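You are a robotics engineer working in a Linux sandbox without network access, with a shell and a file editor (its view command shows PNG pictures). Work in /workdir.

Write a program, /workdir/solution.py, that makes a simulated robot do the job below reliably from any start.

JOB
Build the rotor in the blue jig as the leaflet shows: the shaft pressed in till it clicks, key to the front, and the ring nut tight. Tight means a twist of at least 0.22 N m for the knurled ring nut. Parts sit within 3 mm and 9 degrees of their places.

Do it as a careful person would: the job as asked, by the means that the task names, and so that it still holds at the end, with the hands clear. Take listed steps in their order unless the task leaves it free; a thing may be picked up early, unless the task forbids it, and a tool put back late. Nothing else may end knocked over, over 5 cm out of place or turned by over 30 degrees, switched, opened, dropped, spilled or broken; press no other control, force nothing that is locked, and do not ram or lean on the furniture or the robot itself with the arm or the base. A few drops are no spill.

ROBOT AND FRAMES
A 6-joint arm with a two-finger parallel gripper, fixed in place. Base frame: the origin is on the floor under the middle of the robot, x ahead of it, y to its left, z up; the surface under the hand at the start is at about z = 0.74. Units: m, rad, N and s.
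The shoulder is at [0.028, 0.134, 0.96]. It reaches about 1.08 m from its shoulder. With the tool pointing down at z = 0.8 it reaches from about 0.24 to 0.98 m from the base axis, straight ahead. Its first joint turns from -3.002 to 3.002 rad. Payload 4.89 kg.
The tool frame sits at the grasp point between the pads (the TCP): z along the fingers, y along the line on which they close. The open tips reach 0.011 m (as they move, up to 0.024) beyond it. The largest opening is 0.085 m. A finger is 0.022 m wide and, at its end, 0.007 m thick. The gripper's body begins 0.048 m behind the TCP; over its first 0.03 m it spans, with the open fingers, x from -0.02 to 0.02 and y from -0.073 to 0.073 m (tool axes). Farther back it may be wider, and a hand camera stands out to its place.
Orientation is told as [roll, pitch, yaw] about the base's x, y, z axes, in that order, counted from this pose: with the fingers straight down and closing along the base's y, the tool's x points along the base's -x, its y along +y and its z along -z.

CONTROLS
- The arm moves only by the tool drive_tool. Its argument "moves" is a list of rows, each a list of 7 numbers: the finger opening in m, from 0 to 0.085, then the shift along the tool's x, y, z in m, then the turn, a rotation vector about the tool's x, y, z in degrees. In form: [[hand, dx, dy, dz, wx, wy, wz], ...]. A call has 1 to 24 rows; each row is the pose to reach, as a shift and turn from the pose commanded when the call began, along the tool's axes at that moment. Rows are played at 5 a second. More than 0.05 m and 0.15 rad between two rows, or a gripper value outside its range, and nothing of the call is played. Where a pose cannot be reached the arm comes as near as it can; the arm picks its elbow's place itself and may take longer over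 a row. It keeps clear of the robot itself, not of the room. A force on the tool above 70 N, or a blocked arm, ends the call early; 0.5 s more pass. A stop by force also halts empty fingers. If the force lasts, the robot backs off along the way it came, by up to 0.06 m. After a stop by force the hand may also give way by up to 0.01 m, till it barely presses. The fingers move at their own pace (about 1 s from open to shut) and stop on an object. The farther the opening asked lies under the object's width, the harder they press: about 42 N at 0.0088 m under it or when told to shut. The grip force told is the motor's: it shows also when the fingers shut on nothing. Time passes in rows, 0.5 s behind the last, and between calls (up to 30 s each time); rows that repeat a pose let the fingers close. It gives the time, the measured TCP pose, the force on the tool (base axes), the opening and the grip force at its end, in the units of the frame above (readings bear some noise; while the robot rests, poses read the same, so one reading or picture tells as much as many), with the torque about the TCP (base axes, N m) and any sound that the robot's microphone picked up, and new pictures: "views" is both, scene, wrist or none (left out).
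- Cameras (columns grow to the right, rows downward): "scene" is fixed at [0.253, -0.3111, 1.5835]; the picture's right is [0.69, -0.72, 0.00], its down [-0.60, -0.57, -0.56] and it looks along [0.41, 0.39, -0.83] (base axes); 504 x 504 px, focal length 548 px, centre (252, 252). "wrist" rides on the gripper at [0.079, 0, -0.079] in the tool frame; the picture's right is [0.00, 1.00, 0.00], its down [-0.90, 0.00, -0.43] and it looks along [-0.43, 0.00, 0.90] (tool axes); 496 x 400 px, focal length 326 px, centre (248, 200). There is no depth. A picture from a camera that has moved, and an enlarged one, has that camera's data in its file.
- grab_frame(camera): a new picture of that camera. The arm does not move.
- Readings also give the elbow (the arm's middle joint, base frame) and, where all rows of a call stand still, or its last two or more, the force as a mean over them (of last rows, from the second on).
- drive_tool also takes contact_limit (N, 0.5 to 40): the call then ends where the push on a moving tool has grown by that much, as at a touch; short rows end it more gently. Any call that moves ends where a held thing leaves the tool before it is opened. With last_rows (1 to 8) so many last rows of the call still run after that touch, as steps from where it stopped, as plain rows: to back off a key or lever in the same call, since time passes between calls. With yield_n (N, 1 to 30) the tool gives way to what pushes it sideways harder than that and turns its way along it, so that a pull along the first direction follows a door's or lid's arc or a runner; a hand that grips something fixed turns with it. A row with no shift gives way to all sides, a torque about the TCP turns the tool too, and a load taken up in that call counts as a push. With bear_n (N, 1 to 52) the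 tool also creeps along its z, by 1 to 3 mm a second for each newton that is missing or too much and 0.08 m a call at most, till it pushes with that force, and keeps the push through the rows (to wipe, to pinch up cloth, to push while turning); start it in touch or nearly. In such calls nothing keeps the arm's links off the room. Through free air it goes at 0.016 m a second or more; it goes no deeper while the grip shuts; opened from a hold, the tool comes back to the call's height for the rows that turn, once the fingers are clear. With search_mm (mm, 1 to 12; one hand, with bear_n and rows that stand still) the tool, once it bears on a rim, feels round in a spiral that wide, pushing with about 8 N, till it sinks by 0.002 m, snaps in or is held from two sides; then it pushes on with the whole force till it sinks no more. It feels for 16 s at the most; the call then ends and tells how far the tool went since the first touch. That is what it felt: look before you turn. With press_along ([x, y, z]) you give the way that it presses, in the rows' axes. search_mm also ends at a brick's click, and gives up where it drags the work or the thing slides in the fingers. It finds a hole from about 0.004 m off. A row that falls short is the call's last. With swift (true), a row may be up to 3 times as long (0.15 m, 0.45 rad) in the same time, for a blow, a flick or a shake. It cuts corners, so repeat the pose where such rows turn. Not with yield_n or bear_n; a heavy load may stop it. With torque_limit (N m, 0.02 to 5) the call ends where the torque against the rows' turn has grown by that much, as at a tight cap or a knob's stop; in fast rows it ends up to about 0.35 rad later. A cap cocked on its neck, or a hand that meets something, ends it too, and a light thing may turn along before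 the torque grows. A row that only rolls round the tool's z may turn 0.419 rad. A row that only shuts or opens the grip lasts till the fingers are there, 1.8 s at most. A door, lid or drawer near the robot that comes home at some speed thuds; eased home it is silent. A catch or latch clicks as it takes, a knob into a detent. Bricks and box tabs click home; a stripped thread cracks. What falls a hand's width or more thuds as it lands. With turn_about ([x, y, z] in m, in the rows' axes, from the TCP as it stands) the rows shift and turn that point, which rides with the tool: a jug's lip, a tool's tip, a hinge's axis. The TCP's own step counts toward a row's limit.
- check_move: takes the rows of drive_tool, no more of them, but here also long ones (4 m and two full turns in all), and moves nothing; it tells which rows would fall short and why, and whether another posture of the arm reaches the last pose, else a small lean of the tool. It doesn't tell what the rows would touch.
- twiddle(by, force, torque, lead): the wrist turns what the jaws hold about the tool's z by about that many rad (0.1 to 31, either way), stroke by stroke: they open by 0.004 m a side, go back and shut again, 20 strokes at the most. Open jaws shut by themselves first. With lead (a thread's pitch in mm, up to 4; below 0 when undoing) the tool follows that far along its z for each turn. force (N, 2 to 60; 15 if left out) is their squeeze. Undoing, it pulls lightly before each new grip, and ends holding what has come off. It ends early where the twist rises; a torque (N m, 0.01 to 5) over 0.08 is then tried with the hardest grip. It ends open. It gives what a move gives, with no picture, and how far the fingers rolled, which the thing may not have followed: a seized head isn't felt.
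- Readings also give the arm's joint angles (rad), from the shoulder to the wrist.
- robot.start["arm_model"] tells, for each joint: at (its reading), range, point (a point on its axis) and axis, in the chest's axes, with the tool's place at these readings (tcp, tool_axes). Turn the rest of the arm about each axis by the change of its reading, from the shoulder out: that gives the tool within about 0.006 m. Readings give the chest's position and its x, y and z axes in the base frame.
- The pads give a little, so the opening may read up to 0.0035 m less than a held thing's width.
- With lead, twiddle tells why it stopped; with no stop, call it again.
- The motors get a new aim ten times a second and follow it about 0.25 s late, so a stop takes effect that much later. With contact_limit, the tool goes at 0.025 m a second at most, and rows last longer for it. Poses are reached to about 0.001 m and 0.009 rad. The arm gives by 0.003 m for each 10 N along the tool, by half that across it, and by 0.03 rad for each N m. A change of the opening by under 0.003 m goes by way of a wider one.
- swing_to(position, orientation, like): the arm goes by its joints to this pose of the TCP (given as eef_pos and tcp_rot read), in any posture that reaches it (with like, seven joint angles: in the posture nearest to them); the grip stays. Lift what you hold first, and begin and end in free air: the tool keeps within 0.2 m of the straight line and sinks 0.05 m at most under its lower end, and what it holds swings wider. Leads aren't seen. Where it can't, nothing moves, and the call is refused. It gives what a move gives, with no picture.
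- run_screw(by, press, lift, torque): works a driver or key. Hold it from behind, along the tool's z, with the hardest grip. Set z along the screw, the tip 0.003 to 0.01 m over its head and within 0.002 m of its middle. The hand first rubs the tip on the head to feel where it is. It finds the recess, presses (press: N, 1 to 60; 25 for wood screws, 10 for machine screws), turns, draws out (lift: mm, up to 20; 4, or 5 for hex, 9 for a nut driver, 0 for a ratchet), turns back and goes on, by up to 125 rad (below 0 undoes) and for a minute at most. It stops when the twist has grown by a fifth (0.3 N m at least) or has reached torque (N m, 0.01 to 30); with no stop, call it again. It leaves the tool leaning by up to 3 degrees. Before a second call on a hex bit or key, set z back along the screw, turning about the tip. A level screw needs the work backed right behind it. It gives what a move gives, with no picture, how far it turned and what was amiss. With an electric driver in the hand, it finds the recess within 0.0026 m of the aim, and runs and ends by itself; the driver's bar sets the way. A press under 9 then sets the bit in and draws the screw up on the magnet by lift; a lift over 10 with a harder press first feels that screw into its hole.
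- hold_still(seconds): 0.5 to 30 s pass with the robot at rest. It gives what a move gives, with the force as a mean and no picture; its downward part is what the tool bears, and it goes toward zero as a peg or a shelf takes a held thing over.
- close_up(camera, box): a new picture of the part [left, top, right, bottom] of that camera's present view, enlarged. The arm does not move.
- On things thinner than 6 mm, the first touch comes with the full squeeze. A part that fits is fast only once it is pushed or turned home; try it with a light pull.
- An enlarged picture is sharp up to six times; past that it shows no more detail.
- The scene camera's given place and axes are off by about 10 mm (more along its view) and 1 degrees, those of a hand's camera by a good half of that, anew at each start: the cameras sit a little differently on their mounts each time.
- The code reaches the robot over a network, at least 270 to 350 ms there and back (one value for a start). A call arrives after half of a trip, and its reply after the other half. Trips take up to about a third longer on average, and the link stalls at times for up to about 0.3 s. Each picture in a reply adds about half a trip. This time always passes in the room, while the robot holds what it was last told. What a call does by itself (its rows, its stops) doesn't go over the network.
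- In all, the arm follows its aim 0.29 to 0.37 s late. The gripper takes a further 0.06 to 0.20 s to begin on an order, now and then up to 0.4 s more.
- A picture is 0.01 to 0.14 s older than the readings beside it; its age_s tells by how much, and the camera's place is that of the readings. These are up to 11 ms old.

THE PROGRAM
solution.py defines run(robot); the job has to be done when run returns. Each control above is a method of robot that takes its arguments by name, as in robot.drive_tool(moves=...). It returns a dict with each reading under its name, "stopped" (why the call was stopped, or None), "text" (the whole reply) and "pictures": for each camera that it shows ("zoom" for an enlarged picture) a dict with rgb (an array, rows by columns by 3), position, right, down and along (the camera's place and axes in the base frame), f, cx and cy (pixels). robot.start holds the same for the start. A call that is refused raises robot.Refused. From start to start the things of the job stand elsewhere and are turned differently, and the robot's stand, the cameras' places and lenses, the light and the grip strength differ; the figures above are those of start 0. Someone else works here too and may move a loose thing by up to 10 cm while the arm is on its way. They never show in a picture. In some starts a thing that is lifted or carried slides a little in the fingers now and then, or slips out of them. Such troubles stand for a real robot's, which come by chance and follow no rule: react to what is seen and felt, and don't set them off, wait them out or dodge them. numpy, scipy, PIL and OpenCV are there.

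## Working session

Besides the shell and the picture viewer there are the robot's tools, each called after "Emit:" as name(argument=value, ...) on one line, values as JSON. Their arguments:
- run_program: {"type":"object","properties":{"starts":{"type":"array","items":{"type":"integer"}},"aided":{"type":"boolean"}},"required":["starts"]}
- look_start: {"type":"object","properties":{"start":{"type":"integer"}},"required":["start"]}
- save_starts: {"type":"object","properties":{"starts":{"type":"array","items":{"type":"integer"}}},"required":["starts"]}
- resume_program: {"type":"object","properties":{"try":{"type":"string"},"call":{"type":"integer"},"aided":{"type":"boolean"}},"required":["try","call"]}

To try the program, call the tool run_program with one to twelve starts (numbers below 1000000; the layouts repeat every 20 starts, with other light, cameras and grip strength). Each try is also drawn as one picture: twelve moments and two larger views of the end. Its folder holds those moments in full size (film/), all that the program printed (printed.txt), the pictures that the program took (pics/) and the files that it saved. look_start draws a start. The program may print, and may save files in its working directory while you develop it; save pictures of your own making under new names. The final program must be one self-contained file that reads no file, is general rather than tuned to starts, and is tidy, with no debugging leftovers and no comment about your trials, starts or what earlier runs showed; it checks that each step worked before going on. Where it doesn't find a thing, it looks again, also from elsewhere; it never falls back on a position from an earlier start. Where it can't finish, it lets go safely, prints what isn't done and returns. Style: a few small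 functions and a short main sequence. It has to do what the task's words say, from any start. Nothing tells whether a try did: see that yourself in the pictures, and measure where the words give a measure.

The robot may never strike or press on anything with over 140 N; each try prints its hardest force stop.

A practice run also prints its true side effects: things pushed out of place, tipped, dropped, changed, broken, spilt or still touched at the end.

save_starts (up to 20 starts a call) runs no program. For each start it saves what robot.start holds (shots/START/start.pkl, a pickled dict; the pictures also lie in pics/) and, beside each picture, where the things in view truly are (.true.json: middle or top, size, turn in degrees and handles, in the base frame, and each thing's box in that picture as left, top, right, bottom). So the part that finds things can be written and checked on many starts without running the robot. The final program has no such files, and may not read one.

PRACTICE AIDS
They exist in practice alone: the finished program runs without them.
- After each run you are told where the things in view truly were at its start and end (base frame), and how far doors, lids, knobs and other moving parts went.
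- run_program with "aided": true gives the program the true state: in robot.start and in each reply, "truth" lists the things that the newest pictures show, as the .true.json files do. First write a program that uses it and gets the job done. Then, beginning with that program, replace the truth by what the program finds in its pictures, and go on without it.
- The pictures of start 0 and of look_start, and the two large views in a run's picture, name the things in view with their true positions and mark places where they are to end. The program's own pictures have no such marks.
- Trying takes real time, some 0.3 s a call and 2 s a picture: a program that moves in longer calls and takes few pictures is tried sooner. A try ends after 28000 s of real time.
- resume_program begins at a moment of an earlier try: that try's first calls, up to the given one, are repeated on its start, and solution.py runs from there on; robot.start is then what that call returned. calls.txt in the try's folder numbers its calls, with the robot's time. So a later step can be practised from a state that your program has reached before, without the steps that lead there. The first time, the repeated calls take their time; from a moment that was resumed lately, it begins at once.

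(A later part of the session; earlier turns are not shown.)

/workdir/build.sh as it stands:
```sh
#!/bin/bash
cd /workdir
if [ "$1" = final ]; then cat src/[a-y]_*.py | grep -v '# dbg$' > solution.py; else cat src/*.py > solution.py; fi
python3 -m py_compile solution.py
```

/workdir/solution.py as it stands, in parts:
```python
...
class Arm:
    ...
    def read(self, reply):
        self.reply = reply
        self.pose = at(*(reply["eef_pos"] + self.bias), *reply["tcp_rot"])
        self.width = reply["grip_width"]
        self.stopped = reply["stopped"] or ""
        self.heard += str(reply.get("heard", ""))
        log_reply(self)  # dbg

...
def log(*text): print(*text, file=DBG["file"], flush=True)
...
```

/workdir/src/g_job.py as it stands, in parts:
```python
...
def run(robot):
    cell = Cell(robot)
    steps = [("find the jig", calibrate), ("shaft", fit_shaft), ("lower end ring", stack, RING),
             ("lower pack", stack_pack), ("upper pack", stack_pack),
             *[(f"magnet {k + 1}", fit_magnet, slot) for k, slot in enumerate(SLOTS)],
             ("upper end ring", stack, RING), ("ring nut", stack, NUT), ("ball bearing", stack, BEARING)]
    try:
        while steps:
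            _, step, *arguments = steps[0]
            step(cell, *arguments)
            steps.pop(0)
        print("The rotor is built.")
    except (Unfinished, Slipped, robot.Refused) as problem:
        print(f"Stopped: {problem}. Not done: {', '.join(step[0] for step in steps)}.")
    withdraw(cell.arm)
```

```bash
cd /workdir && cat src/b_survey.py src/f_find.py
```

```text
# ---------------------------------------------------------------- what lies on the table

Thing = namedtuple("Thing", "kind place points")
HEIGHTS = {"jig": 0.012, "tray": 0.04, "stand": 0.026, RING.name: 0.008, PACK.name: 0.018,
           NUT.name: 0.013, BEARING.name: 0.008, "other": 0.025}


def classify(short, long, fill, tint):
    """A blob's kind from its size, and its pixels' tint against the table's."""
    warm, blue = tint.T
    if np.mean((blue > 0.35) & (warm < 0.25)) > 0.3 and 0.06 < short < 0.13 and 0.1 < long < 0.18:
        return "jig"
    if 0.14 < long < 0.26 and short < 0.08:
        return "tray"
    if np.mean(blue < -0.08) > 0.4 and 0.045 < short and long < 0.085:
        return RING.name
    if np.mean(warm > 0.8) > 0.12 and 0.016 < short and long < 0.045:
        return BEARING.name
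    if 0.025 < short and long < 0.05:
        return NUT.name
    if 0.05 < short and long < 0.08 and fill < 0.84 and long < 1.3 * short:
        return PACK.name
    if 0.035 < short < 0.09 and long < 0.13:
        return "stand"
    return "other"


def things_in(view, cell=1.5 * MM):
    """The blobs that stand out from the green table, each with points (x, y, top) to keep clear of."""
    middle = np.r_[view.on_level(view.eye + view.axes[:, 2], TABLE + 0.008), TABLE + 0.008]
    cells = int(0.55 / cell)
    plan = view.plan(middle, cells, cell, cv2.BORDER_CONSTANT)
    seen = cv2.erode(np.uint8(plan.sum(2) > 0), np.ones((5, 5))) > 0
    red, green, blue = np.log(plan + 8).transpose(2, 0, 1)
    tint = np.dstack([red - green, blue - green])
    table = seen & (tint[..., 0] < -0.12) & (tint[..., 1] < 0.08)
    if table.sum() < 1000:
        return []
    tint -= np.median(tint[table], axis=0)
    light = green - np.median(green[table])
    solid = np.uint8(~seen | (tint[..., 0] > 0.2) | (tint[..., 1] > 0.3) | (light < -1.1))
    solid = cv2.morphologyEx(solid, cv2.MORPH_OPEN, np.ones((2, 2)))
    _, labels, boxes, _ = cv2.connectedComponentsWithStats(solid)
    things = []
    for k in np.flatnonzero(boxes[1:, 4] * cell ** 2 > 50e-6) + 1:
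        blob = labels == k
        outline = max(cv2.findContours(np.uint8(blob), cv2.RETR_EXTERNAL, cv2.CHAIN_APPROX_NONE)[0], key=len)
        place, size, _ = cv2.minAreaRect(outline)
        if (blob & ~seen).any():
            kind, bright = "wall", np.uint8(blob & seen & (light > 0.1))
            blob = cv2.morphologyEx(bright, cv2.MORPH_OPEN, np.ones((5, 5))) > 0
            heights = 0.02 + 3 * cell * cv2.distanceTransform(np.uint8(labels == k), cv2.DIST_L2, 3)
        else:
            fill = cv2.contourArea(outline) / max(size[0] * size[1], 1)
            kind = classify(*np.sort(size) * cell + cell, fill, tint[blob])
            heights = np.full(blob.shape, HEIGHTS[kind])
            log_blob(kind, (np.array(place) - cells) * cell + middle[:2], np.sort(size) * cell + cell, fill, tint[blob], light[blob])  # dbg
        j, i = np.nonzero(blob[::3, ::3])
        points = np.c_[(np.c_[i, j] * 3 - cells) * cell + middle[:2], TABLE + heights[3 * j, 3 * i]]
        things.append(Thing(kind, (np.array(place) - cells) * cell + middle[:2], points))
    return things


def merge(views):
    """The things of several views; of each, the sighting from most nearly above."""
    sightings = [(norm(thing.place - view.eye[:2]), thing) for view in views for thing in things_in(view)]
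    things, walls = [], [np.zeros((0, 3))]
    for _, thing in sorted(sightings, key=lambda s: s[0]):
        if thing.kind == "wall":
            walls.append(thing.points)
        elif all(norm(t.place - thing.place) > 0.025 for t in things):
            things.append(thing)
    walls = np.vstack(walls)
    return things, walls[gaps(walls, points_of(things)) > 0.01]


def points_of(things):
    return np.vstack([np.zeros((0, 3))] + [thing.points for thing in things])


def gaps(points, others):
    """The level distance from each point to the nearest of the others."""
    return cKDTree(others[:, :2]).query(np.asarray(points)[..., :2])[0]


# ---------------------------------------------------------------- finding the parts

def turned(part, pose, step=4 * DEG):
    """The pose at every turn that makes a difference to the part."""
    return [pose @ at(yaw=a) for a in np.arange(0, part.period + DEG, step)]


def turned_toward(part, pose, other):
    """The pose, turned as near to the other's yaw as makes no difference to the part."""
    surplus = coords(pose)[5] - coords(other)[5]
    return pose @ at(yaw=wrap(surplus, part.period) - surplus)


def has_colour(cell, view, shape, pose):
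    """Whether the top face has the part's colour; only a magnet's plain outline needs this proof."""
    grid = np.mgrid[-0.2:0.2:7j, -0.2:0.2:7j].T * (shape.length, shape.width)
    face = view.sample(view.project(grid @ pose[:3, :2].T + pose[:3, 3]))
    red, green, _ = np.median(face, axis=(0, 1)) / np.median(cell.views[0].rgb, axis=(0, 1))
    dark_grey = red > 1.18 * green and face[..., 1].max() < 1.3 * np.median(view.rgb[..., 1])
    return shape.name != MAGNET.name or dark_grey


def fit_near(views, shape, foot, level):
    """The shape's best pose near foot, and its merit: lying level there, or else raised and tilted."""
    rises, tilts = ([0], np.zeros(1)) if level else (np.arange(0, 0.03, 0.004), np.arange(-32, 33, 8) * DEG)
    slopes, tilts = (tilts, tilts / 4) if shape.name == SHAFT.name else ([0], tilts)
    guesses = [guess @ at(pitch=slope) @ at(z=shape.height) for z, slope in product(rises, slopes)
               for guess in turned(shape, at(*foot) @ at(z=z), 8 * DEG)]
    pose, _ = match(views, shape, guesses, 0.015, MM)
    lifts, rolls = [0] if level else [0, -0.003, 0.003], [0] if shape in LYING_SHAFTS else tilts
    guesses = [pose @ at(z=z, roll=roll, pitch=pitch) for z, roll, pitch in product(lifts, rolls, tilts)]
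    pose, _ = match(views, shape, guesses, 0.004, 0.7 * MM)
    pose, share = locate(views, shape._replace(slop=0.6 * MM), turned(shape, pose), 0.0015, LYING if level else FREE)
    backed = [trace(view.toned(shape.tone), put(pose, shape.edges(view.eye_in(pose))), view.pixels(0.5 * MM, pose))[2]
              for view in views]
    merit = (share + np.concatenate(backed).mean()) / 2
    aloft = lean(pose) > 2 * DEG or pose[2, 3] - foot[2] - shape.height > 0.003
    return pose, merit if level else (merit - 0.08) * aloft


def inspect(cell, part, place):
    """Look at a place from two sides: the way the part lies there and its pose, or None.

    A pack has all the edges of an end ring, so it is fitted as well when a ring is sought.
    """
    shapes, views, fits = POSTURES[part.name] + [PACK] * (part is RING), [], []
    foot = np.r_[place, cell.jig[2, 3] + cell.stack if norm(place - cell.middle) < 0.03 else TABLE]
    for yaw in -50 * DEG, 50 * DEG:
        cell.arm.travel(at(*place, TRAVEL, yaw=yaw), TRAVEL, OPEN)
        views.append(cell.arm.look(foot + (0, 0, 0.01), max(shape.length for shape in shapes) / 2 + 0.02))
    for level in True, False:
        fits += [(shape, *fit_near(views, shape, foot, level)) for shape in shapes]
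        shape, pose, merit = max(fits, key=lambda fit: fit[2])
        log_inspect(views, part, foot, level, fits)  # dbg
        if merit > 0.9:
            break
    genuine = shape.name == part.name and all(has_colour(cell, view, shape, pose) for view in views)
    return (shape, pose) if merit > (0.68 if part is SHAFT else 0.78) and genuine else None


def find_loose(cell, part, place):
    """The part's pose once it stands upright and free on the table; it is set so if it lies otherwise."""
    spot = None
    for _ in range(ATTEMPTS):
        found = inspect(cell, part, place)
        if found is None:
            return None
        shape, pose = found
        if shape is SHAFT and lean(pose) < 2 * DEG:
            return find_shaft(cell, part, pose[:2, 3], pose[2, 3])
        cell.forget(place)
        level = lean(pose) < DEG and abs(pose[2, 3] - TABLE - shape.height) < MM
        if level and shape is part and gaps(pose[:2, 3], cell.obstacles()) > part.width / 2 + 0.012:
            return pose
        spot = free_spot(cell) if spot is None else spot
        along = turned_toward(shape, pose, spot)
        if level and shape is not part and norm((along - spot)[:2, 3]) < 0.03 and along[:3, 0] @ spot[:3, 0] > 0.94:
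            turn_up(cell, shape, along, spot)
            place = spot[:2, 3]
        else:
            place = relocate(cell, shape, pose, spot)
    return None


def key_shows(view, pose):
    """Whether the shaft's black key lies where the pose has it, and faces the camera enough to be measured."""
    x, y, _ = view.eye_in(pose)
    face = view.sample(view.project(put(pose, line((9.25, 0, -70), (9.25, 0, -40), 9))[None, :, :3]))
    return abs(np.arctan2(y, x)) < 53 * DEG and np.median(face) < 0.65 * np.median(view.rgb)


def find_shaft(cell, part, place, top=TABLE + STAND_HEIGHT + SHAFT_RISE):
    """The pose of the upright shaft, from the side on which its key shows."""
    guess = at(*place, top)
    for yaw in np.array([0, 65, 130, -65, -130]) * DEG:
        cell.arm.travel(at(*place, TRAVEL, yaw=yaw), TRAVEL, OPEN)
        view = cell.arm.look_at(part, guess, 0.012)
        for span in 0.016, 0.003:
            guesses = [at(*guess[:3, 3], yaw=yaw + np.pi + a) for a in np.arange(-64, 65, 4) * DEG]
            guess, share = locate([view], part, guesses, span, LYING)
        log_fit(view, part, guess, share, "find " + part.name)  # dbg
        if share > 0.6 and key_shows(view, guess):
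            return guess
        guess[:2, 3] = place
    return None


def tray_stripes(view, tray):
    """The dark stripes across the tray's middle line: where an upright magnet would have its top in each."""
    offsets = np.arange(-80, 81) * MM
    strip = np.array([[tray @ (x, y * MM, -0.002, 1) for x in offsets] for y in range(-5, 6)])[..., :3]
    level = gaussian_filter1d(np.percentile(view.sample(view.project(strip)).mean(2), 75, axis=0), 1.5)
    stripes, count = label(level < 0.55 * np.median(level))
    log(f"tray stripes {count} min {level.min():.0f} med {np.median(level):.0f}")  # dbg
    for k in np.setdiff1d(np.arange(1, count + 1), stripes[[0, -1]]):
        ends = offsets[stripes == k][[0, -1]] + np.array([1, -1]) * MAGNET.length / 2
        if level[stripes == k].min() < 0.41 * np.median(level):
            yield tray @ at(ends[np.argmax(abs(ends - view.eye_in(tray)[0]))])


def find_magnet(cell, part, place):
    """A magnet of the tray; one that does not stand true, or was missed before, is treated as a loose one."""
    def misses(pose):
        return sum(norm((grip - pose)[:2, 3]) < 0.015 for grip in cell.missed_grips)

    points = next(t for t in cell.things if t.place is place).points[:, :2]
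    along = np.linalg.svd(points - points.mean(0), full_matrices=False)[2][0]
    tray = at(*place, TABLE + TRAY_FLOOR + part.height, yaw=np.arctan2(along[1], along[0]) % np.pi)
    cell.arm.travel(raised(tray @ at(yaw=-np.pi / 2), TRAVEL), TRAVEL, OPEN)
    view = cell.arm.look(tray[:3, 3], 0.085)
    for guess in sorted(tray_stripes(view, tray), key=misses):
        pose, share = locate([view], MAGNET_IN_TRAY, [guess], 0.003, LYING)
        log_fit(view, MAGNET_IN_TRAY, pose, share, "find " + part.name)  # dbg
        if (share < 0.65 or misses(guess)) and (loose := find_loose(cell, part, guess[:2, 3])) is not None:
            return loose
        if share >= 0.65:
            return at(*pose[:3, 3], yaw=coords(tray)[5])
    return None


def likenesses(cell, shape, points):
    """The shape's best matches in the last survey round these points: score and place."""
    for tile in np.unique(np.round(points[:, :2] / 0.05), axis=0) * 0.05:
        view = min(cell.views, key=lambda view: norm(view.eye[:2] - tile))
        guesses = turned(shape, at(*tile, TABLE + shape.height + 0.003), 6 * DEG)
        pose, score = match([view.toned(dimmed if shape.name == MAGNET.name else plain)], shape, guesses, 0.027, MM)
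        if has_colour(cell, view, shape, pose):
            yield score, pose[:2, 3]


def likely_places(cell, part):
    """Where the last survey shows an unknown thing, or something like the part on or against other things.

    At the leaflet's foot only a clear match of a telling shape counts.
    """
    fringe = cell.walls[(cell.walls[:, 2] < TABLE + 0.045) & (norm(cell.walls[:, :2] - cell.middle, axis=1) < 0.35)]
    ranked, places = [(-1, place) for place in cell.places("other") + cell.places("stand") * (part is SHAFT)], []
    for shape in POSTURES[part.name]:
        hits = list(likenesses(cell, shape, points_of(cell.things)))
        if shape in (*LYING_SHAFTS, RING, PACK, NUT, BEARING):
            hits += [hit for hit in likenesses(cell, shape, fringe) if hit[0] > 0.65]
        ranked += enumerate(place for _, place in sorted(hits, key=lambda hit: -hit[0]))
    for _, place in sorted(ranked, key=lambda hit: hit[0]):
        if norm(place - cell.middle) > 0.03 and all(norm(place - other) > 0.02 for other in places):
            places.append(place)
    log("likely", (np.array(places[:9]) * 1000).round().tolist())  # dbg
    return places[:9]


def find(cell, part):
    """The pose of such a part, ready to be picked; the table is searched anew if none is where it was."""
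    kind, finder = {SHAFT.name: ("stand", find_shaft), MAGNET.name: ("tray", find_magnet)}.get(
        part.name, (part.name, find_loose))
    for shift in None, 0, -0.08, 0.08:
        if shift is not None:
            cell.survey(shift)
        for place in sorted(cell.places(kind), key=lambda place: norm(place - cell.middle)):
            if (pose := finder(cell, part, place)) is not None:
                return pose
        for place in [] if shift is None else likely_places(cell, part):
            if (pose := find_loose(cell, part, place)) is not None:
                return pose
    raise Unfinished(f"no {part.name} was found")
```

```bash
cd /workdir && sed -i 's/    except (Unfinished, Slipped, robot.Refused) as problem:/    except Exception as problem:/' src/g_job.py && python3 - <<'EOF'
p='src/g_job.py'
s=open(p).read()
s=s.replace('''        print(f"Stopped: {problem}. Not done''','''        log(__import__("traceback").format_exc())  # dbg
        print(f"Stopped: {problem}. Not done''')
open(p,'w').write(s)
EOF
rm -rf src_v9; cp -r src src_v9; ./build.sh; tail -60 solution.py | head -20; df -h /workdir | tail -1
```

```text
def run(robot):
    cell = Cell(robot)
    steps = [("find the jig", calibrate), ("shaft", fit_shaft), ("lower end ring", stack, RING),
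             ("lower pack", stack_pack), ("upper pack", stack_pack),
             *[(f"magnet {k + 1}", fit_magnet, slot) for k, slot in enumerate(SLOTS)],
             ("upper end ring", stack, RING), ("ring nut", stack, NUT), ("ball bearing", stack, BEARING)]
    try:
        while steps:
            _, step, *arguments = steps[0]
            step(cell, *arguments)
            steps.pop(0)
        print("The rotor is built.")
    except Exception as problem:
        log(__import__("traceback").format_exc())  # dbg
        print(f"Stopped: {problem}. Not done: {', '.join(step[0] for step in steps)}.")
    withdraw(cell.arm)


np.set_printoptions(precision=2, suppress=True, linewidth=200)
/dev/vda        252G  7.9G   74G  10% /
```

Emit:
run_program(starts=[81,82,83,84,85,86,87,88,89,90,91,92])

```text
start 81: the program ran to its end; ended at 719 s after 265 calls; force stops 0; side effects: none; picture: runs/035_start81/film.png
truly, at the start (base frame, m): end ring middle [0.549, -0.046, 0.744], turned -9.0 degrees; lamination pack middle [0.655, 0.229, 0.749], turned -118.0 degrees; lamination pack middle [0.799, -0.042, 0.749], turned 71.0 degrees; end ring middle [0.645, -0.227, 0.744], turned -120.0 degrees; magnet block middle [0.74, -0.207, 0.761], turned -90.0 degrees; magnet block middle [0.74, -0.252, 0.761], turned -90.0 degrees; magnet block middle [0.74, -0.297, 0.761], turned -90.0 degrees; magnet block middle [0.74, -0.342, 0.761], turned -90.0 degrees; ball bearing middle [0.589, -0.407, 0.744], turned 72.0 degrees; rotor shaft middle [0.76, 0.11, 0.803], turned -50.0 degrees; knurled ring nut middle [0.522, -0.271, 0.746], turned 108.0 degrees; leaflet middle [0.975, -0.129, 0.873], turned -94.0 degrees
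truly, at the end (base frame, m): end ring middle [0.68, -0.06, 0.788], turned -91.0 degrees; lamination pack middle [0.68, -0.06, 0.819], turned -90.0 degrees; lamination pack middle [0.68, -0.06, 0.801], turned -90.0 degrees; end ring middle [0.68, -0.06, 0.832], turned -90.0 degrees; ball bearing middle [0.68, -0.06, 0.853], turned 72.0 degrees; rotor shaft middle [0.68, -0.06, 0.814], turned -90.0 degrees; knurled ring nut middle [0.68, -0.06, 0.842], turned 80.0 degrees; leaflet middle [0.975, -0.129, 0.873], turned -94.0 degrees
The rotor is built.

start 82: the program ran to its end; ended at 756 s after 278 calls; force stops 0; side effects: none; picture: runs/035_start82/film.png
truly, at the start (base frame, m): end ring middle [0.547, 0.029, 0.744], turned -58.0 degrees; lamination pack middle [0.55, 0.17, 0.749], turned 149.0 degrees; lamination pack middle [0.454, -0.126, 0.749], turned -142.0 degrees; end ring middle [0.513, -0.227, 0.744], turned -87.0 degrees; magnet block middle [0.64, -0.257, 0.761], turned -90.0 degrees; magnet block middle [0.64, -0.302, 0.761], turned -90.0 degrees; magnet block middle [0.64, -0.347, 0.761], turned -90.0 degrees; magnet block middle [0.64, -0.392, 0.761], turned -90.0 degrees; ball bearing middle [0.742, -0.428, 0.744], turned -106.0 degrees; rotor shaft middle [0.66, 0.06, 0.803], turned -50.0 degrees; knurled ring nut middle [0.537, -0.297, 0.746], turned 120.0 degrees; leaflet middle [0.846, -0.075, 0.873], turned -98.0 degrees
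truly, at the end (base frame, m): end ring middle [0.58, -0.11, 0.832], turned -91.0 degrees; lamination pack middle [0.58, -0.11, 0.819], turned -91.0 degrees; lamination pack middle [0.58, -0.11, 0.801], turned -91.0 degrees; end ring middle [0.58, -0.11, 0.788], turned -92.0 degrees; ball bearing middle [0.58, -0.11, 0.853], turned -104.0 degrees; rotor shaft middle [0.58, -0.11, 0.814], turned -90.0 degrees; knurled ring nut middle [0.58, -0.11, 0.842], turned 96.0 degrees; leaflet middle [0.846, -0.075, 0.873], turned -98.0 degrees
The rotor is built.

start 83: the program ran to its end; ended at 1079 s after 364 calls; force stops 0; side effects: none; picture: runs/035_start83/film.png
truly, at the start (base frame, m): end ring middle [0.563, 0.145, 0.744], turned 167.0 degrees; lamination pack middle [0.419, -0.014, 0.749], turned 24.0 degrees; lamination pack middle [0.438, 0.242, 0.749], turned 130.0 degrees; end ring middle [0.5, -0.107, 0.744], turned 18.0 degrees; magnet block middle [0.64, -0.157, 0.761], turned -90.0 degrees; magnet block middle [0.64, -0.202, 0.761], turned -90.0 degrees; magnet block middle [0.64, -0.247, 0.761], turned -90.0 degrees; magnet block middle [0.64, -0.292, 0.761], turned -90.0 degrees; ball bearing middle [0.413, -0.292, 0.744], turned -22.0 degrees; rotor shaft middle [0.66, 0.16, 0.803], turned -50.0 degrees; knurled ring nut middle [0.447, -0.208, 0.746], turned 92.0 degrees; leaflet middle [0.81, -0.117, 0.873], turned -78.0 degrees
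truly, at the end (base frame, m): end ring middle [0.58, -0.01, 0.832], turned -91.0 degrees; lamination pack middle [0.58, -0.01, 0.801], turned -91.0 degrees; lamination pack middle [0.58, -0.01, 0.819], turned -90.0 degrees; end ring middle [0.58, -0.01, 0.788], turned -91.0 degrees; ball bearing middle [0.58, -0.01, 0.853], turned -22.0 degrees; rotor shaft middle [0.58, -0.01, 0.814], turned -90.0 degrees; knurled ring nut middle [0.58, -0.01, 0.842], turned 64.0 degrees; leaflet middle [0.81, -0.117, 0.873], turned -78.0 degrees
The rotor is built.

start 84: the program ran to its end; ended at 672 s after 246 calls; force stops 0; side effects: none; picture: runs/035_start84/film.png
truly, at the start (base frame, m): end ring middle [0.613, 0.094, 0.744], turned 87.0 degrees; lamination pack middle [0.786, -0.018, 0.749], turned 116.0 degrees; lamination pack middle [0.66, 0.243, 0.749], turned 176.0 degrees; end ring middle [0.579, -0.175, 0.744], turned -95.0 degrees; magnet block middle [0.74, -0.207, 0.761], turned -90.0 degrees; magnet block middle [0.74, -0.252, 0.761], turned -90.0 degrees; magnet block middle [0.74, -0.297, 0.761], turned -90.0 degrees; magnet block middle [0.74, -0.342, 0.761], turned -90.0 degrees; ball bearing middle [0.8, -0.389, 0.744], turned -156.0 degrees; rotor shaft middle [0.76, 0.11, 0.803], turned -50.0 degrees; knurled ring nut middle [0.641, -0.348, 0.746], turned 46.0 degrees
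truly, at the end (base frame, m): end ring middle [0.68, -0.06, 0.832], turned -90.0 degrees; lamination pack middle [0.68, -0.06, 0.801], turned -90.0 degrees; lamination pack middle [0.68, -0.06, 0.819], turned -91.0 degrees; end ring middle [0.68, -0.06, 0.788], turned -90.0 degrees; ball bearing middle [0.68, -0.059, 0.853], turned -156.0 degrees; rotor shaft middle [0.68, -0.06, 0.814], turned -90.0 degrees; knurled ring nut middle [0.68, -0.06, 0.842], turned 16.0 degrees; leaflet middle [1.008, -0.071, 0.873], turned -88.0 degrees
The rotor is built.

start 85: the program ran to its end; ended at 625 s after 232 calls; force stops 0; side effects: none; picture: runs/035_start85/film.png
truly, at the start (base frame, m): end ring middle [0.49, -0.066, 0.744], turned -75.0 degrees; lamination pack middle [0.741, -0.067, 0.749], turned -88.0 degrees; lamination pack middle [0.601, 0.187, 0.749], turned 12.0 degrees; end ring middle [0.539, -0.266, 0.744], turned 152.0 degrees; magnet block middle [0.69, -0.257, 0.761], turned -90.0 degrees; magnet block middle [0.69, -0.302, 0.761], turned -90.0 degrees; magnet block middle [0.69, -0.347, 0.761], turned -90.0 degrees; magnet block middle [0.69, -0.392, 0.761], turned -90.0 degrees; ball bearing middle [0.762, -0.377, 0.744], turned -118.0 degrees; rotor shaft middle [0.71, 0.06, 0.803], turned -50.0 degrees; knurled ring nut middle [0.634, -0.248, 0.746], turned 87.0 degrees
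truly, at the end (base frame, m): end ring middle [0.63, -0.11, 0.788], turned -90.0 degrees; lamination pack middle [0.63, -0.11, 0.801], turned -90.0 degrees; lamination pack middle [0.63, -0.11, 0.819], turned -89.0 degrees; end ring middle [0.63, -0.11, 0.832], turned -90.0 degrees; ball bearing middle [0.63, -0.11, 0.853], turned -118.0 degrees; rotor shaft middle [0.63, -0.11, 0.814], turned -90.0 degrees; knurled ring nut middle [0.63, -0.11, 0.842], turned 56.0 degrees; leaflet middle [0.935, 0.004, 0.873], turned -84.0 degrees
The rotor is built.

start 86: the program ran to its end; ended at 696 s after 252 calls; force stops 0; side effects: none; picture: runs/035_start86/film.png
truly, at the start (base frame, m): end ring middle [0.585, 0.071, 0.744], turned -154.0 degrees; lamination pack middle [0.461, 0.159, 0.749], turned -4.0 degrees; lamination pack middle [0.631, 0.29, 0.749], turned 25.0 degrees; end ring middle [0.499, -0.028, 0.744], turned 87.0 degrees; magnet block middle [0.69, -0.208, 0.761], turned -90.0 degrees; magnet block middle [0.69, -0.253, 0.761], turned -90.0 degrees; magnet block middle [0.69, -0.298, 0.761], turned -90.0 degrees; magnet block middle [0.69, -0.343, 0.761], turned -90.0 degrees; ball bearing middle [0.572, -0.351, 0.744], turned -20.0 degrees; rotor shaft middle [0.71, 0.11, 0.803], turned -50.0 degrees; knurled ring nut middle [0.505, -0.16, 0.746], turned 24.0 degrees
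truly, at the end (base frame, m): end ring middle [0.63, -0.06, 0.832], turned -91.0 degrees; lamination pack middle [0.63, -0.06, 0.801], turned -91.0 degrees; lamination pack middle [0.63, -0.06, 0.819], turned -91.0 degrees; end ring middle [0.63, -0.06, 0.788], turned -93.0 degrees; ball bearing middle [0.63, -0.06, 0.853], turned -20.0 degrees; rotor shaft middle [0.63, -0.06, 0.814], turned -90.0 degrees; knurled ring nut middle [0.63, -0.06, 0.842], turned -1.0 degrees; leaflet middle [0.851, -0.145, 0.873], turned -93.0 degrees
The rotor is built.

start 87: the program ran to its end; ended at 698 s after 243 calls; force stops 0; side effects: none; picture: runs/035_start87/film.png
truly, at the start (base frame, m): end ring middle [0.65, 0.191, 0.744], turned -59.0 degrees; lamination pack middle [0.711, 0.353, 0.749], turned -134.0 degrees; lamination pack middle [0.801, -0.014, 0.749], turned 78.0 degrees; end ring middle [0.586, -0.113, 0.744], turned 156.0 degrees; magnet block middle [0.74, -0.158, 0.761], turned -90.0 degrees; magnet block middle [0.74, -0.203, 0.761], turned -90.0 degrees; magnet block middle [0.74, -0.248, 0.761], turned -90.0 degrees; magnet block middle [0.74, -0.293, 0.761], turned -90.0 degrees; ball bearing middle [0.512, -0.159, 0.744], turned 134.0 degrees; rotor shaft middle [0.76, 0.16, 0.803], turned -50.0 degrees; knurled ring nut middle [0.619, -0.276, 0.746], turned 52.0 degrees
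truly, at the end (base frame, m): end ring middle [0.68, -0.01, 0.832], turned -90.0 degrees; lamination pack middle [0.68, -0.01, 0.819], turned -90.0 degrees; lamination pack middle [0.68, -0.01, 0.801], turned -90.0 degrees; end ring middle [0.68, -0.01, 0.788], turned -91.0 degrees; ball bearing middle [0.68, -0.01, 0.853], turned 134.0 degrees; rotor shaft middle [0.68, -0.01, 0.814], turned -90.0 degrees; knurled ring nut middle [0.68, -0.01, 0.842], turned 26.0 degrees; leaflet middle [0.993, 0.045, 0.873], turned -86.0 degrees
The rotor is built.

start 88: the program ran to its end; ended at 713 s after 266 calls; force stops 0; side effects: none; picture: runs/035_start88/film.png
truly, at the start (base frame, m): end ring middle [0.521, 0.301, 0.744], turned -98.0 degrees; lamination pack middle [0.411, 0.025, 0.749], turned -5.0 degrees; lamination pack middle [0.687, 0.419, 0.749], turned 140.0 degrees; end ring middle [0.543, -0.051, 0.744], turned -19.0 degrees; magnet block middle [0.64, -0.057, 0.761], turned -90.0 degrees; magnet block middle [0.64, -0.102, 0.761], turned -90.0 degrees; magnet block middle [0.64, -0.147, 0.761], turned -90.0 degrees; magnet block middle [0.64, -0.192, 0.761], turned -90.0 degrees; ball bearing middle [0.744, -0.17, 0.744], turned 4.0 degrees; rotor shaft middle [0.66, 0.26, 0.803], turned -50.0 degrees; knurled ring nut middle [0.411, -0.046, 0.746], turned 61.0 degrees
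truly, at the end (base frame, m): end ring middle [0.58, 0.09, 0.832], turned -90.0 degrees; lamination pack middle [0.58, 0.09, 0.801], turned -90.0 degrees; lamination pack middle [0.58, 0.09, 0.819], turned -89.0 degrees; end ring middle [0.58, 0.09, 0.788], turned -89.0 degrees; ball bearing middle [0.58, 0.09, 0.853], turned 4.0 degrees; rotor shaft middle [0.58, 0.09, 0.814], turned -90.0 degrees; knurled ring nut middle [0.58, 0.09, 0.842], turned 39.0 degrees; leaflet middle [0.857, 0.134, 0.873], turned -103.0 degrees
The rotor is built.

start 89: the program ran to its end; ended at 789 s after 282 calls; force stops 0; side effects: none; picture: runs/035_start89/film.png
truly, at the start (base frame, m): end ring middle [0.611, 0.18, 0.744], turned -46.0 degrees; lamination pack middle [0.441, -0.082, 0.749], turned -160.0 degrees; lamination pack middle [0.851, 0.328, 0.749], turned 175.0 degrees; end ring middle [0.48, 0.035, 0.744], turned 175.0 degrees; magnet block middle [0.69, -0.157, 0.761], turned -90.0 degrees; magnet block middle [0.69, -0.202, 0.761], turned -90.0 degrees; magnet block middle [0.69, -0.247, 0.761], turned -90.0 degrees; magnet block middle [0.69, -0.292, 0.761], turned -90.0 degrees; ball bearing middle [0.573, -0.115, 0.744], turned 41.0 degrees; rotor shaft middle [0.71, 0.16, 0.803], turned -50.0 degrees; knurled ring nut middle [0.614, -0.248, 0.746], turned 129.0 degrees
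truly, at the end (base frame, m): end ring middle [0.63, -0.01, 0.832], turned -91.0 degrees; lamination pack middle [0.63, -0.01, 0.801], turned -91.0 degrees; lamination pack middle [0.63, -0.01, 0.819], turned -91.0 degrees; end ring middle [0.63, -0.01, 0.788], turned -89.0 degrees; ball bearing middle [0.63, -0.01, 0.853], turned 41.0 degrees; rotor shaft middle [0.63, -0.01, 0.814], turned -90.0 degrees; knurled ring nut middle [0.63, -0.01, 0.842], turned 103.0 degrees; leaflet middle [0.91, 0.033, 0.873], turned -93.0 degrees
The rotor is built.

start 90: the program ran to its end; ended at 805 s after 287 calls; force stops 0; side effects: none; picture: runs/035_start90/film.png
truly, at the start (base frame, m): end ring middle [0.682, 0.244, 0.744], turned 146.0 degrees; lamination pack middle [0.589, 0.215, 0.749], turned -166.0 degrees; lamination pack middle [0.687, 0.469, 0.749], turned -150.0 degrees; end ring middle [0.642, -0.012, 0.744], turned 53.0 degrees; magnet block middle [0.79, -0.057, 0.761], turned -90.0 degrees; magnet block middle [0.79, -0.102, 0.761], turned -90.0 degrees; magnet block middle [0.79, -0.147, 0.761], turned -90.0 degrees; magnet block middle [0.79, -0.192, 0.761], turned -90.0 degrees; ball bearing middle [0.857, -0.316, 0.744], turned -75.0 degrees; rotor shaft middle [0.81, 0.26, 0.803], turned -50.0 degrees; knurled ring nut middle [0.582, -0.138, 0.746], turned 59.0 degrees
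truly, at the end (base frame, m): end ring middle [0.73, 0.09, 0.832], turned -91.0 degrees; lamination pack middle [0.73, 0.09, 0.801], turned -91.0 degrees; lamination pack middle [0.73, 0.09, 0.819], turned -91.0 degrees; end ring middle [0.73, 0.09, 0.788], turned -91.0 degrees; ball bearing middle [0.73, 0.09, 0.853], turned -76.0 degrees; rotor shaft middle [0.73, 0.09, 0.814], turned -90.0 degrees; knurled ring nut middle [0.73, 0.09, 0.842], turned 30.0 degrees; leaflet middle [0.981, 0.028, 0.873], turned -85.0 degrees
The rotor is built.

start 91: the program ran to its end; ended at 818 s after 304 calls; force stops 0; side effects: none; picture: runs/035_start91/film.png
truly, at the start (base frame, m): end ring middle [0.651, 0.159, 0.744], turned -92.0 degrees; lamination pack middle [0.518, 0.048, 0.749], turned -68.0 degrees; lamination pack middle [0.524, 0.306, 0.749], turned -54.0 degrees; end ring middle [0.569, -0.155, 0.744], turned -134.0 degrees; magnet block middle [0.74, -0.158, 0.761], turned -90.0 degrees; magnet block middle [0.74, -0.203, 0.761], turned -90.0 degrees; magnet block middle [0.74, -0.248, 0.761], turned -90.0 degrees; magnet block middle [0.74, -0.293, 0.761], turned -90.0 degrees; ball bearing middle [0.753, -0.459, 0.744], turned 15.0 degrees; rotor shaft middle [0.76, 0.16, 0.803], turned -50.0 degrees; knurled ring nut middle [0.667, -0.191, 0.746], turned 45.0 degrees
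truly, at the end (base frame, m): end ring middle [0.68, -0.01, 0.832], turned -91.0 degrees; lamination pack middle [0.68, -0.01, 0.801], turned -92.0 degrees; lamination pack middle [0.68, -0.01, 0.819], turned -90.0 degrees; end ring middle [0.68, -0.01, 0.788], turned -92.0 degrees; ball bearing middle [0.68, -0.01, 0.853], turned 15.0 degrees; rotor shaft middle [0.68, -0.01, 0.814], turned -90.0 degrees; knurled ring nut middle [0.68, -0.01, 0.842], turned 16.0 degrees; leaflet middle [0.996, 0.096, 0.873], turned -87.0 degrees
The rotor is built.

start 92: the program ran to its end; ended at 648 s after 241 calls; force stops 0; side effects: none; picture: runs/035_start92/film.png
truly, at the start (base frame, m): end ring middle [0.405, 0.06, 0.744], turned 0.0 degrees; lamination pack middle [0.702, -0.14, 0.749], turned -162.0 degrees; lamination pack middle [0.715, 0.182, 0.749], turned -18.0 degrees; end ring middle [0.415, -0.172, 0.744], turned -53.0 degrees; magnet block middle [0.64, -0.258, 0.761], turned -90.0 degrees; magnet block middle [0.64, -0.303, 0.761], turned -90.0 degrees; magnet block middle [0.64, -0.348, 0.761], turned -90.0 degrees; magnet block middle [0.64, -0.393, 0.761], turned -90.0 degrees; ball bearing middle [0.434, -0.471, 0.744], turned -82.0 degrees; rotor shaft middle [0.66, 0.06, 0.803], turned -50.0 degrees; knurled ring nut middle [0.384, -0.336, 0.746], turned 147.0 degrees
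truly, at the end (base frame, m): end ring middle [0.58, -0.11, 0.832], turned -90.0 degrees; lamination pack middle [0.58, -0.11, 0.801], turned -91.0 degrees; lamination pack middle [0.58, -0.11, 0.819], turned -91.0 degrees; end ring middle [0.58, -0.11, 0.788], turned -91.0 degrees; ball bearing middle [0.58, -0.11, 0.853], turned -82.0 degrees; rotor shaft middle [0.58, -0.11, 0.814], turned -90.0 degrees; knurled ring nut middle [0.58, -0.11, 0.842], turned 119.0 degrees; leaflet middle [0.87, -0.14, 0.873], turned -86.0 degrees
The rotor is built.
```

```bash
cd /workdir; for d in runs/035_start*; do echo "$d slips $(grep -c SLIPPED $d/log.txt) missed $(grep -c MISSED $d/log.txt) square $(grep -c '^square' $d/log.txt) searched $(grep -c '^searched' $d/log.txt) surveys $(grep -c '^things' $d/log.txt) ridge $(grep 'slot ridge' $d/log.txt | awk '{printf "%s/%s ",$4,$NF}') heard $(grep -o "heard[^}]*" $d/log.txt | cut -c9-40 | tr '\n' ' ')"; done
```

```text
runs/035_start81 slips 0 missed 0 square 0 searched 0 surveys 5 ridge 7.3/1.00 6.9/1.00 6.5/1.00 6.8/1.00  heard 'snap' 
runs/035_start82 slips 0 missed 0 square 0 searched 0 surveys 4 ridge 8.7/1.00 7.8/1.00 9.8/1.00 8.5/1.00  heard 'snap' 
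runs/035_start83 slips 1 missed 0 square 0 searched 0 surveys 7 ridge 9.2/1.00 5.7/1.00 6.3/1.00 7.8/1.00  heard 'snap' 
runs/035_start84 slips 0 missed 0 square 0 searched 0 surveys 3 ridge 7.7/1.00 6.0/1.00 8.6/1.00 6.1/1.00  heard 'snap' 
runs/035_start85 slips 0 missed 0 square 0 searched 0 surveys 3 ridge 7.2/1.00 6.9/1.00 6.2/1.00 7.3/1.00  heard 'snap' 
runs/035_start86 slips 0 missed 0 square 0 searched 0 surveys 3 ridge 8.0/1.00 7.4/1.00 6.9/1.00 5.5/1.00  heard 'snap' 
runs/035_start87 slips 0 missed 0 square 0 searched 0 surveys 4 ridge 8.0/1.00 7.8/1.00 7.0/1.00 8.6/1.00  heard 'snap' 
runs/035_start88 slips 1 missed 0 square 0 searched 0 surveys 4 ridge 8.4/1.00 6.9/1.00 6.3/1.00 7.1/1.00  heard 'snap' 
runs/035_start89 slips 0 missed 0 square 1 searched 0 surveys 4 ridge 5.4/1.00 6.4/1.00 7.1/1.00 7.1/1.00  heard 'snap' 
runs/035_start90 slips 0 missed 0 square 0 searched 0 surveys 4 ridge 6.4/1.00 5.4/1.00 4.1/1.00 6.1/1.00  heard 'snap' 
runs/035_start91 slips 0 missed 0 square 0 searched 0 surveys 5 ridge 4.9/1.00 5.9/1.00 8.1/1.00 1.5/0.53 8.4/1.00  heard 'snap' 
runs/035_start92 slips 0 missed 0 square 0 searched 0 surveys 3 ridge 5.5/1.00 6.1/1.00 4.9/1.00 7.1/1.00  heard 'snap' 
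```

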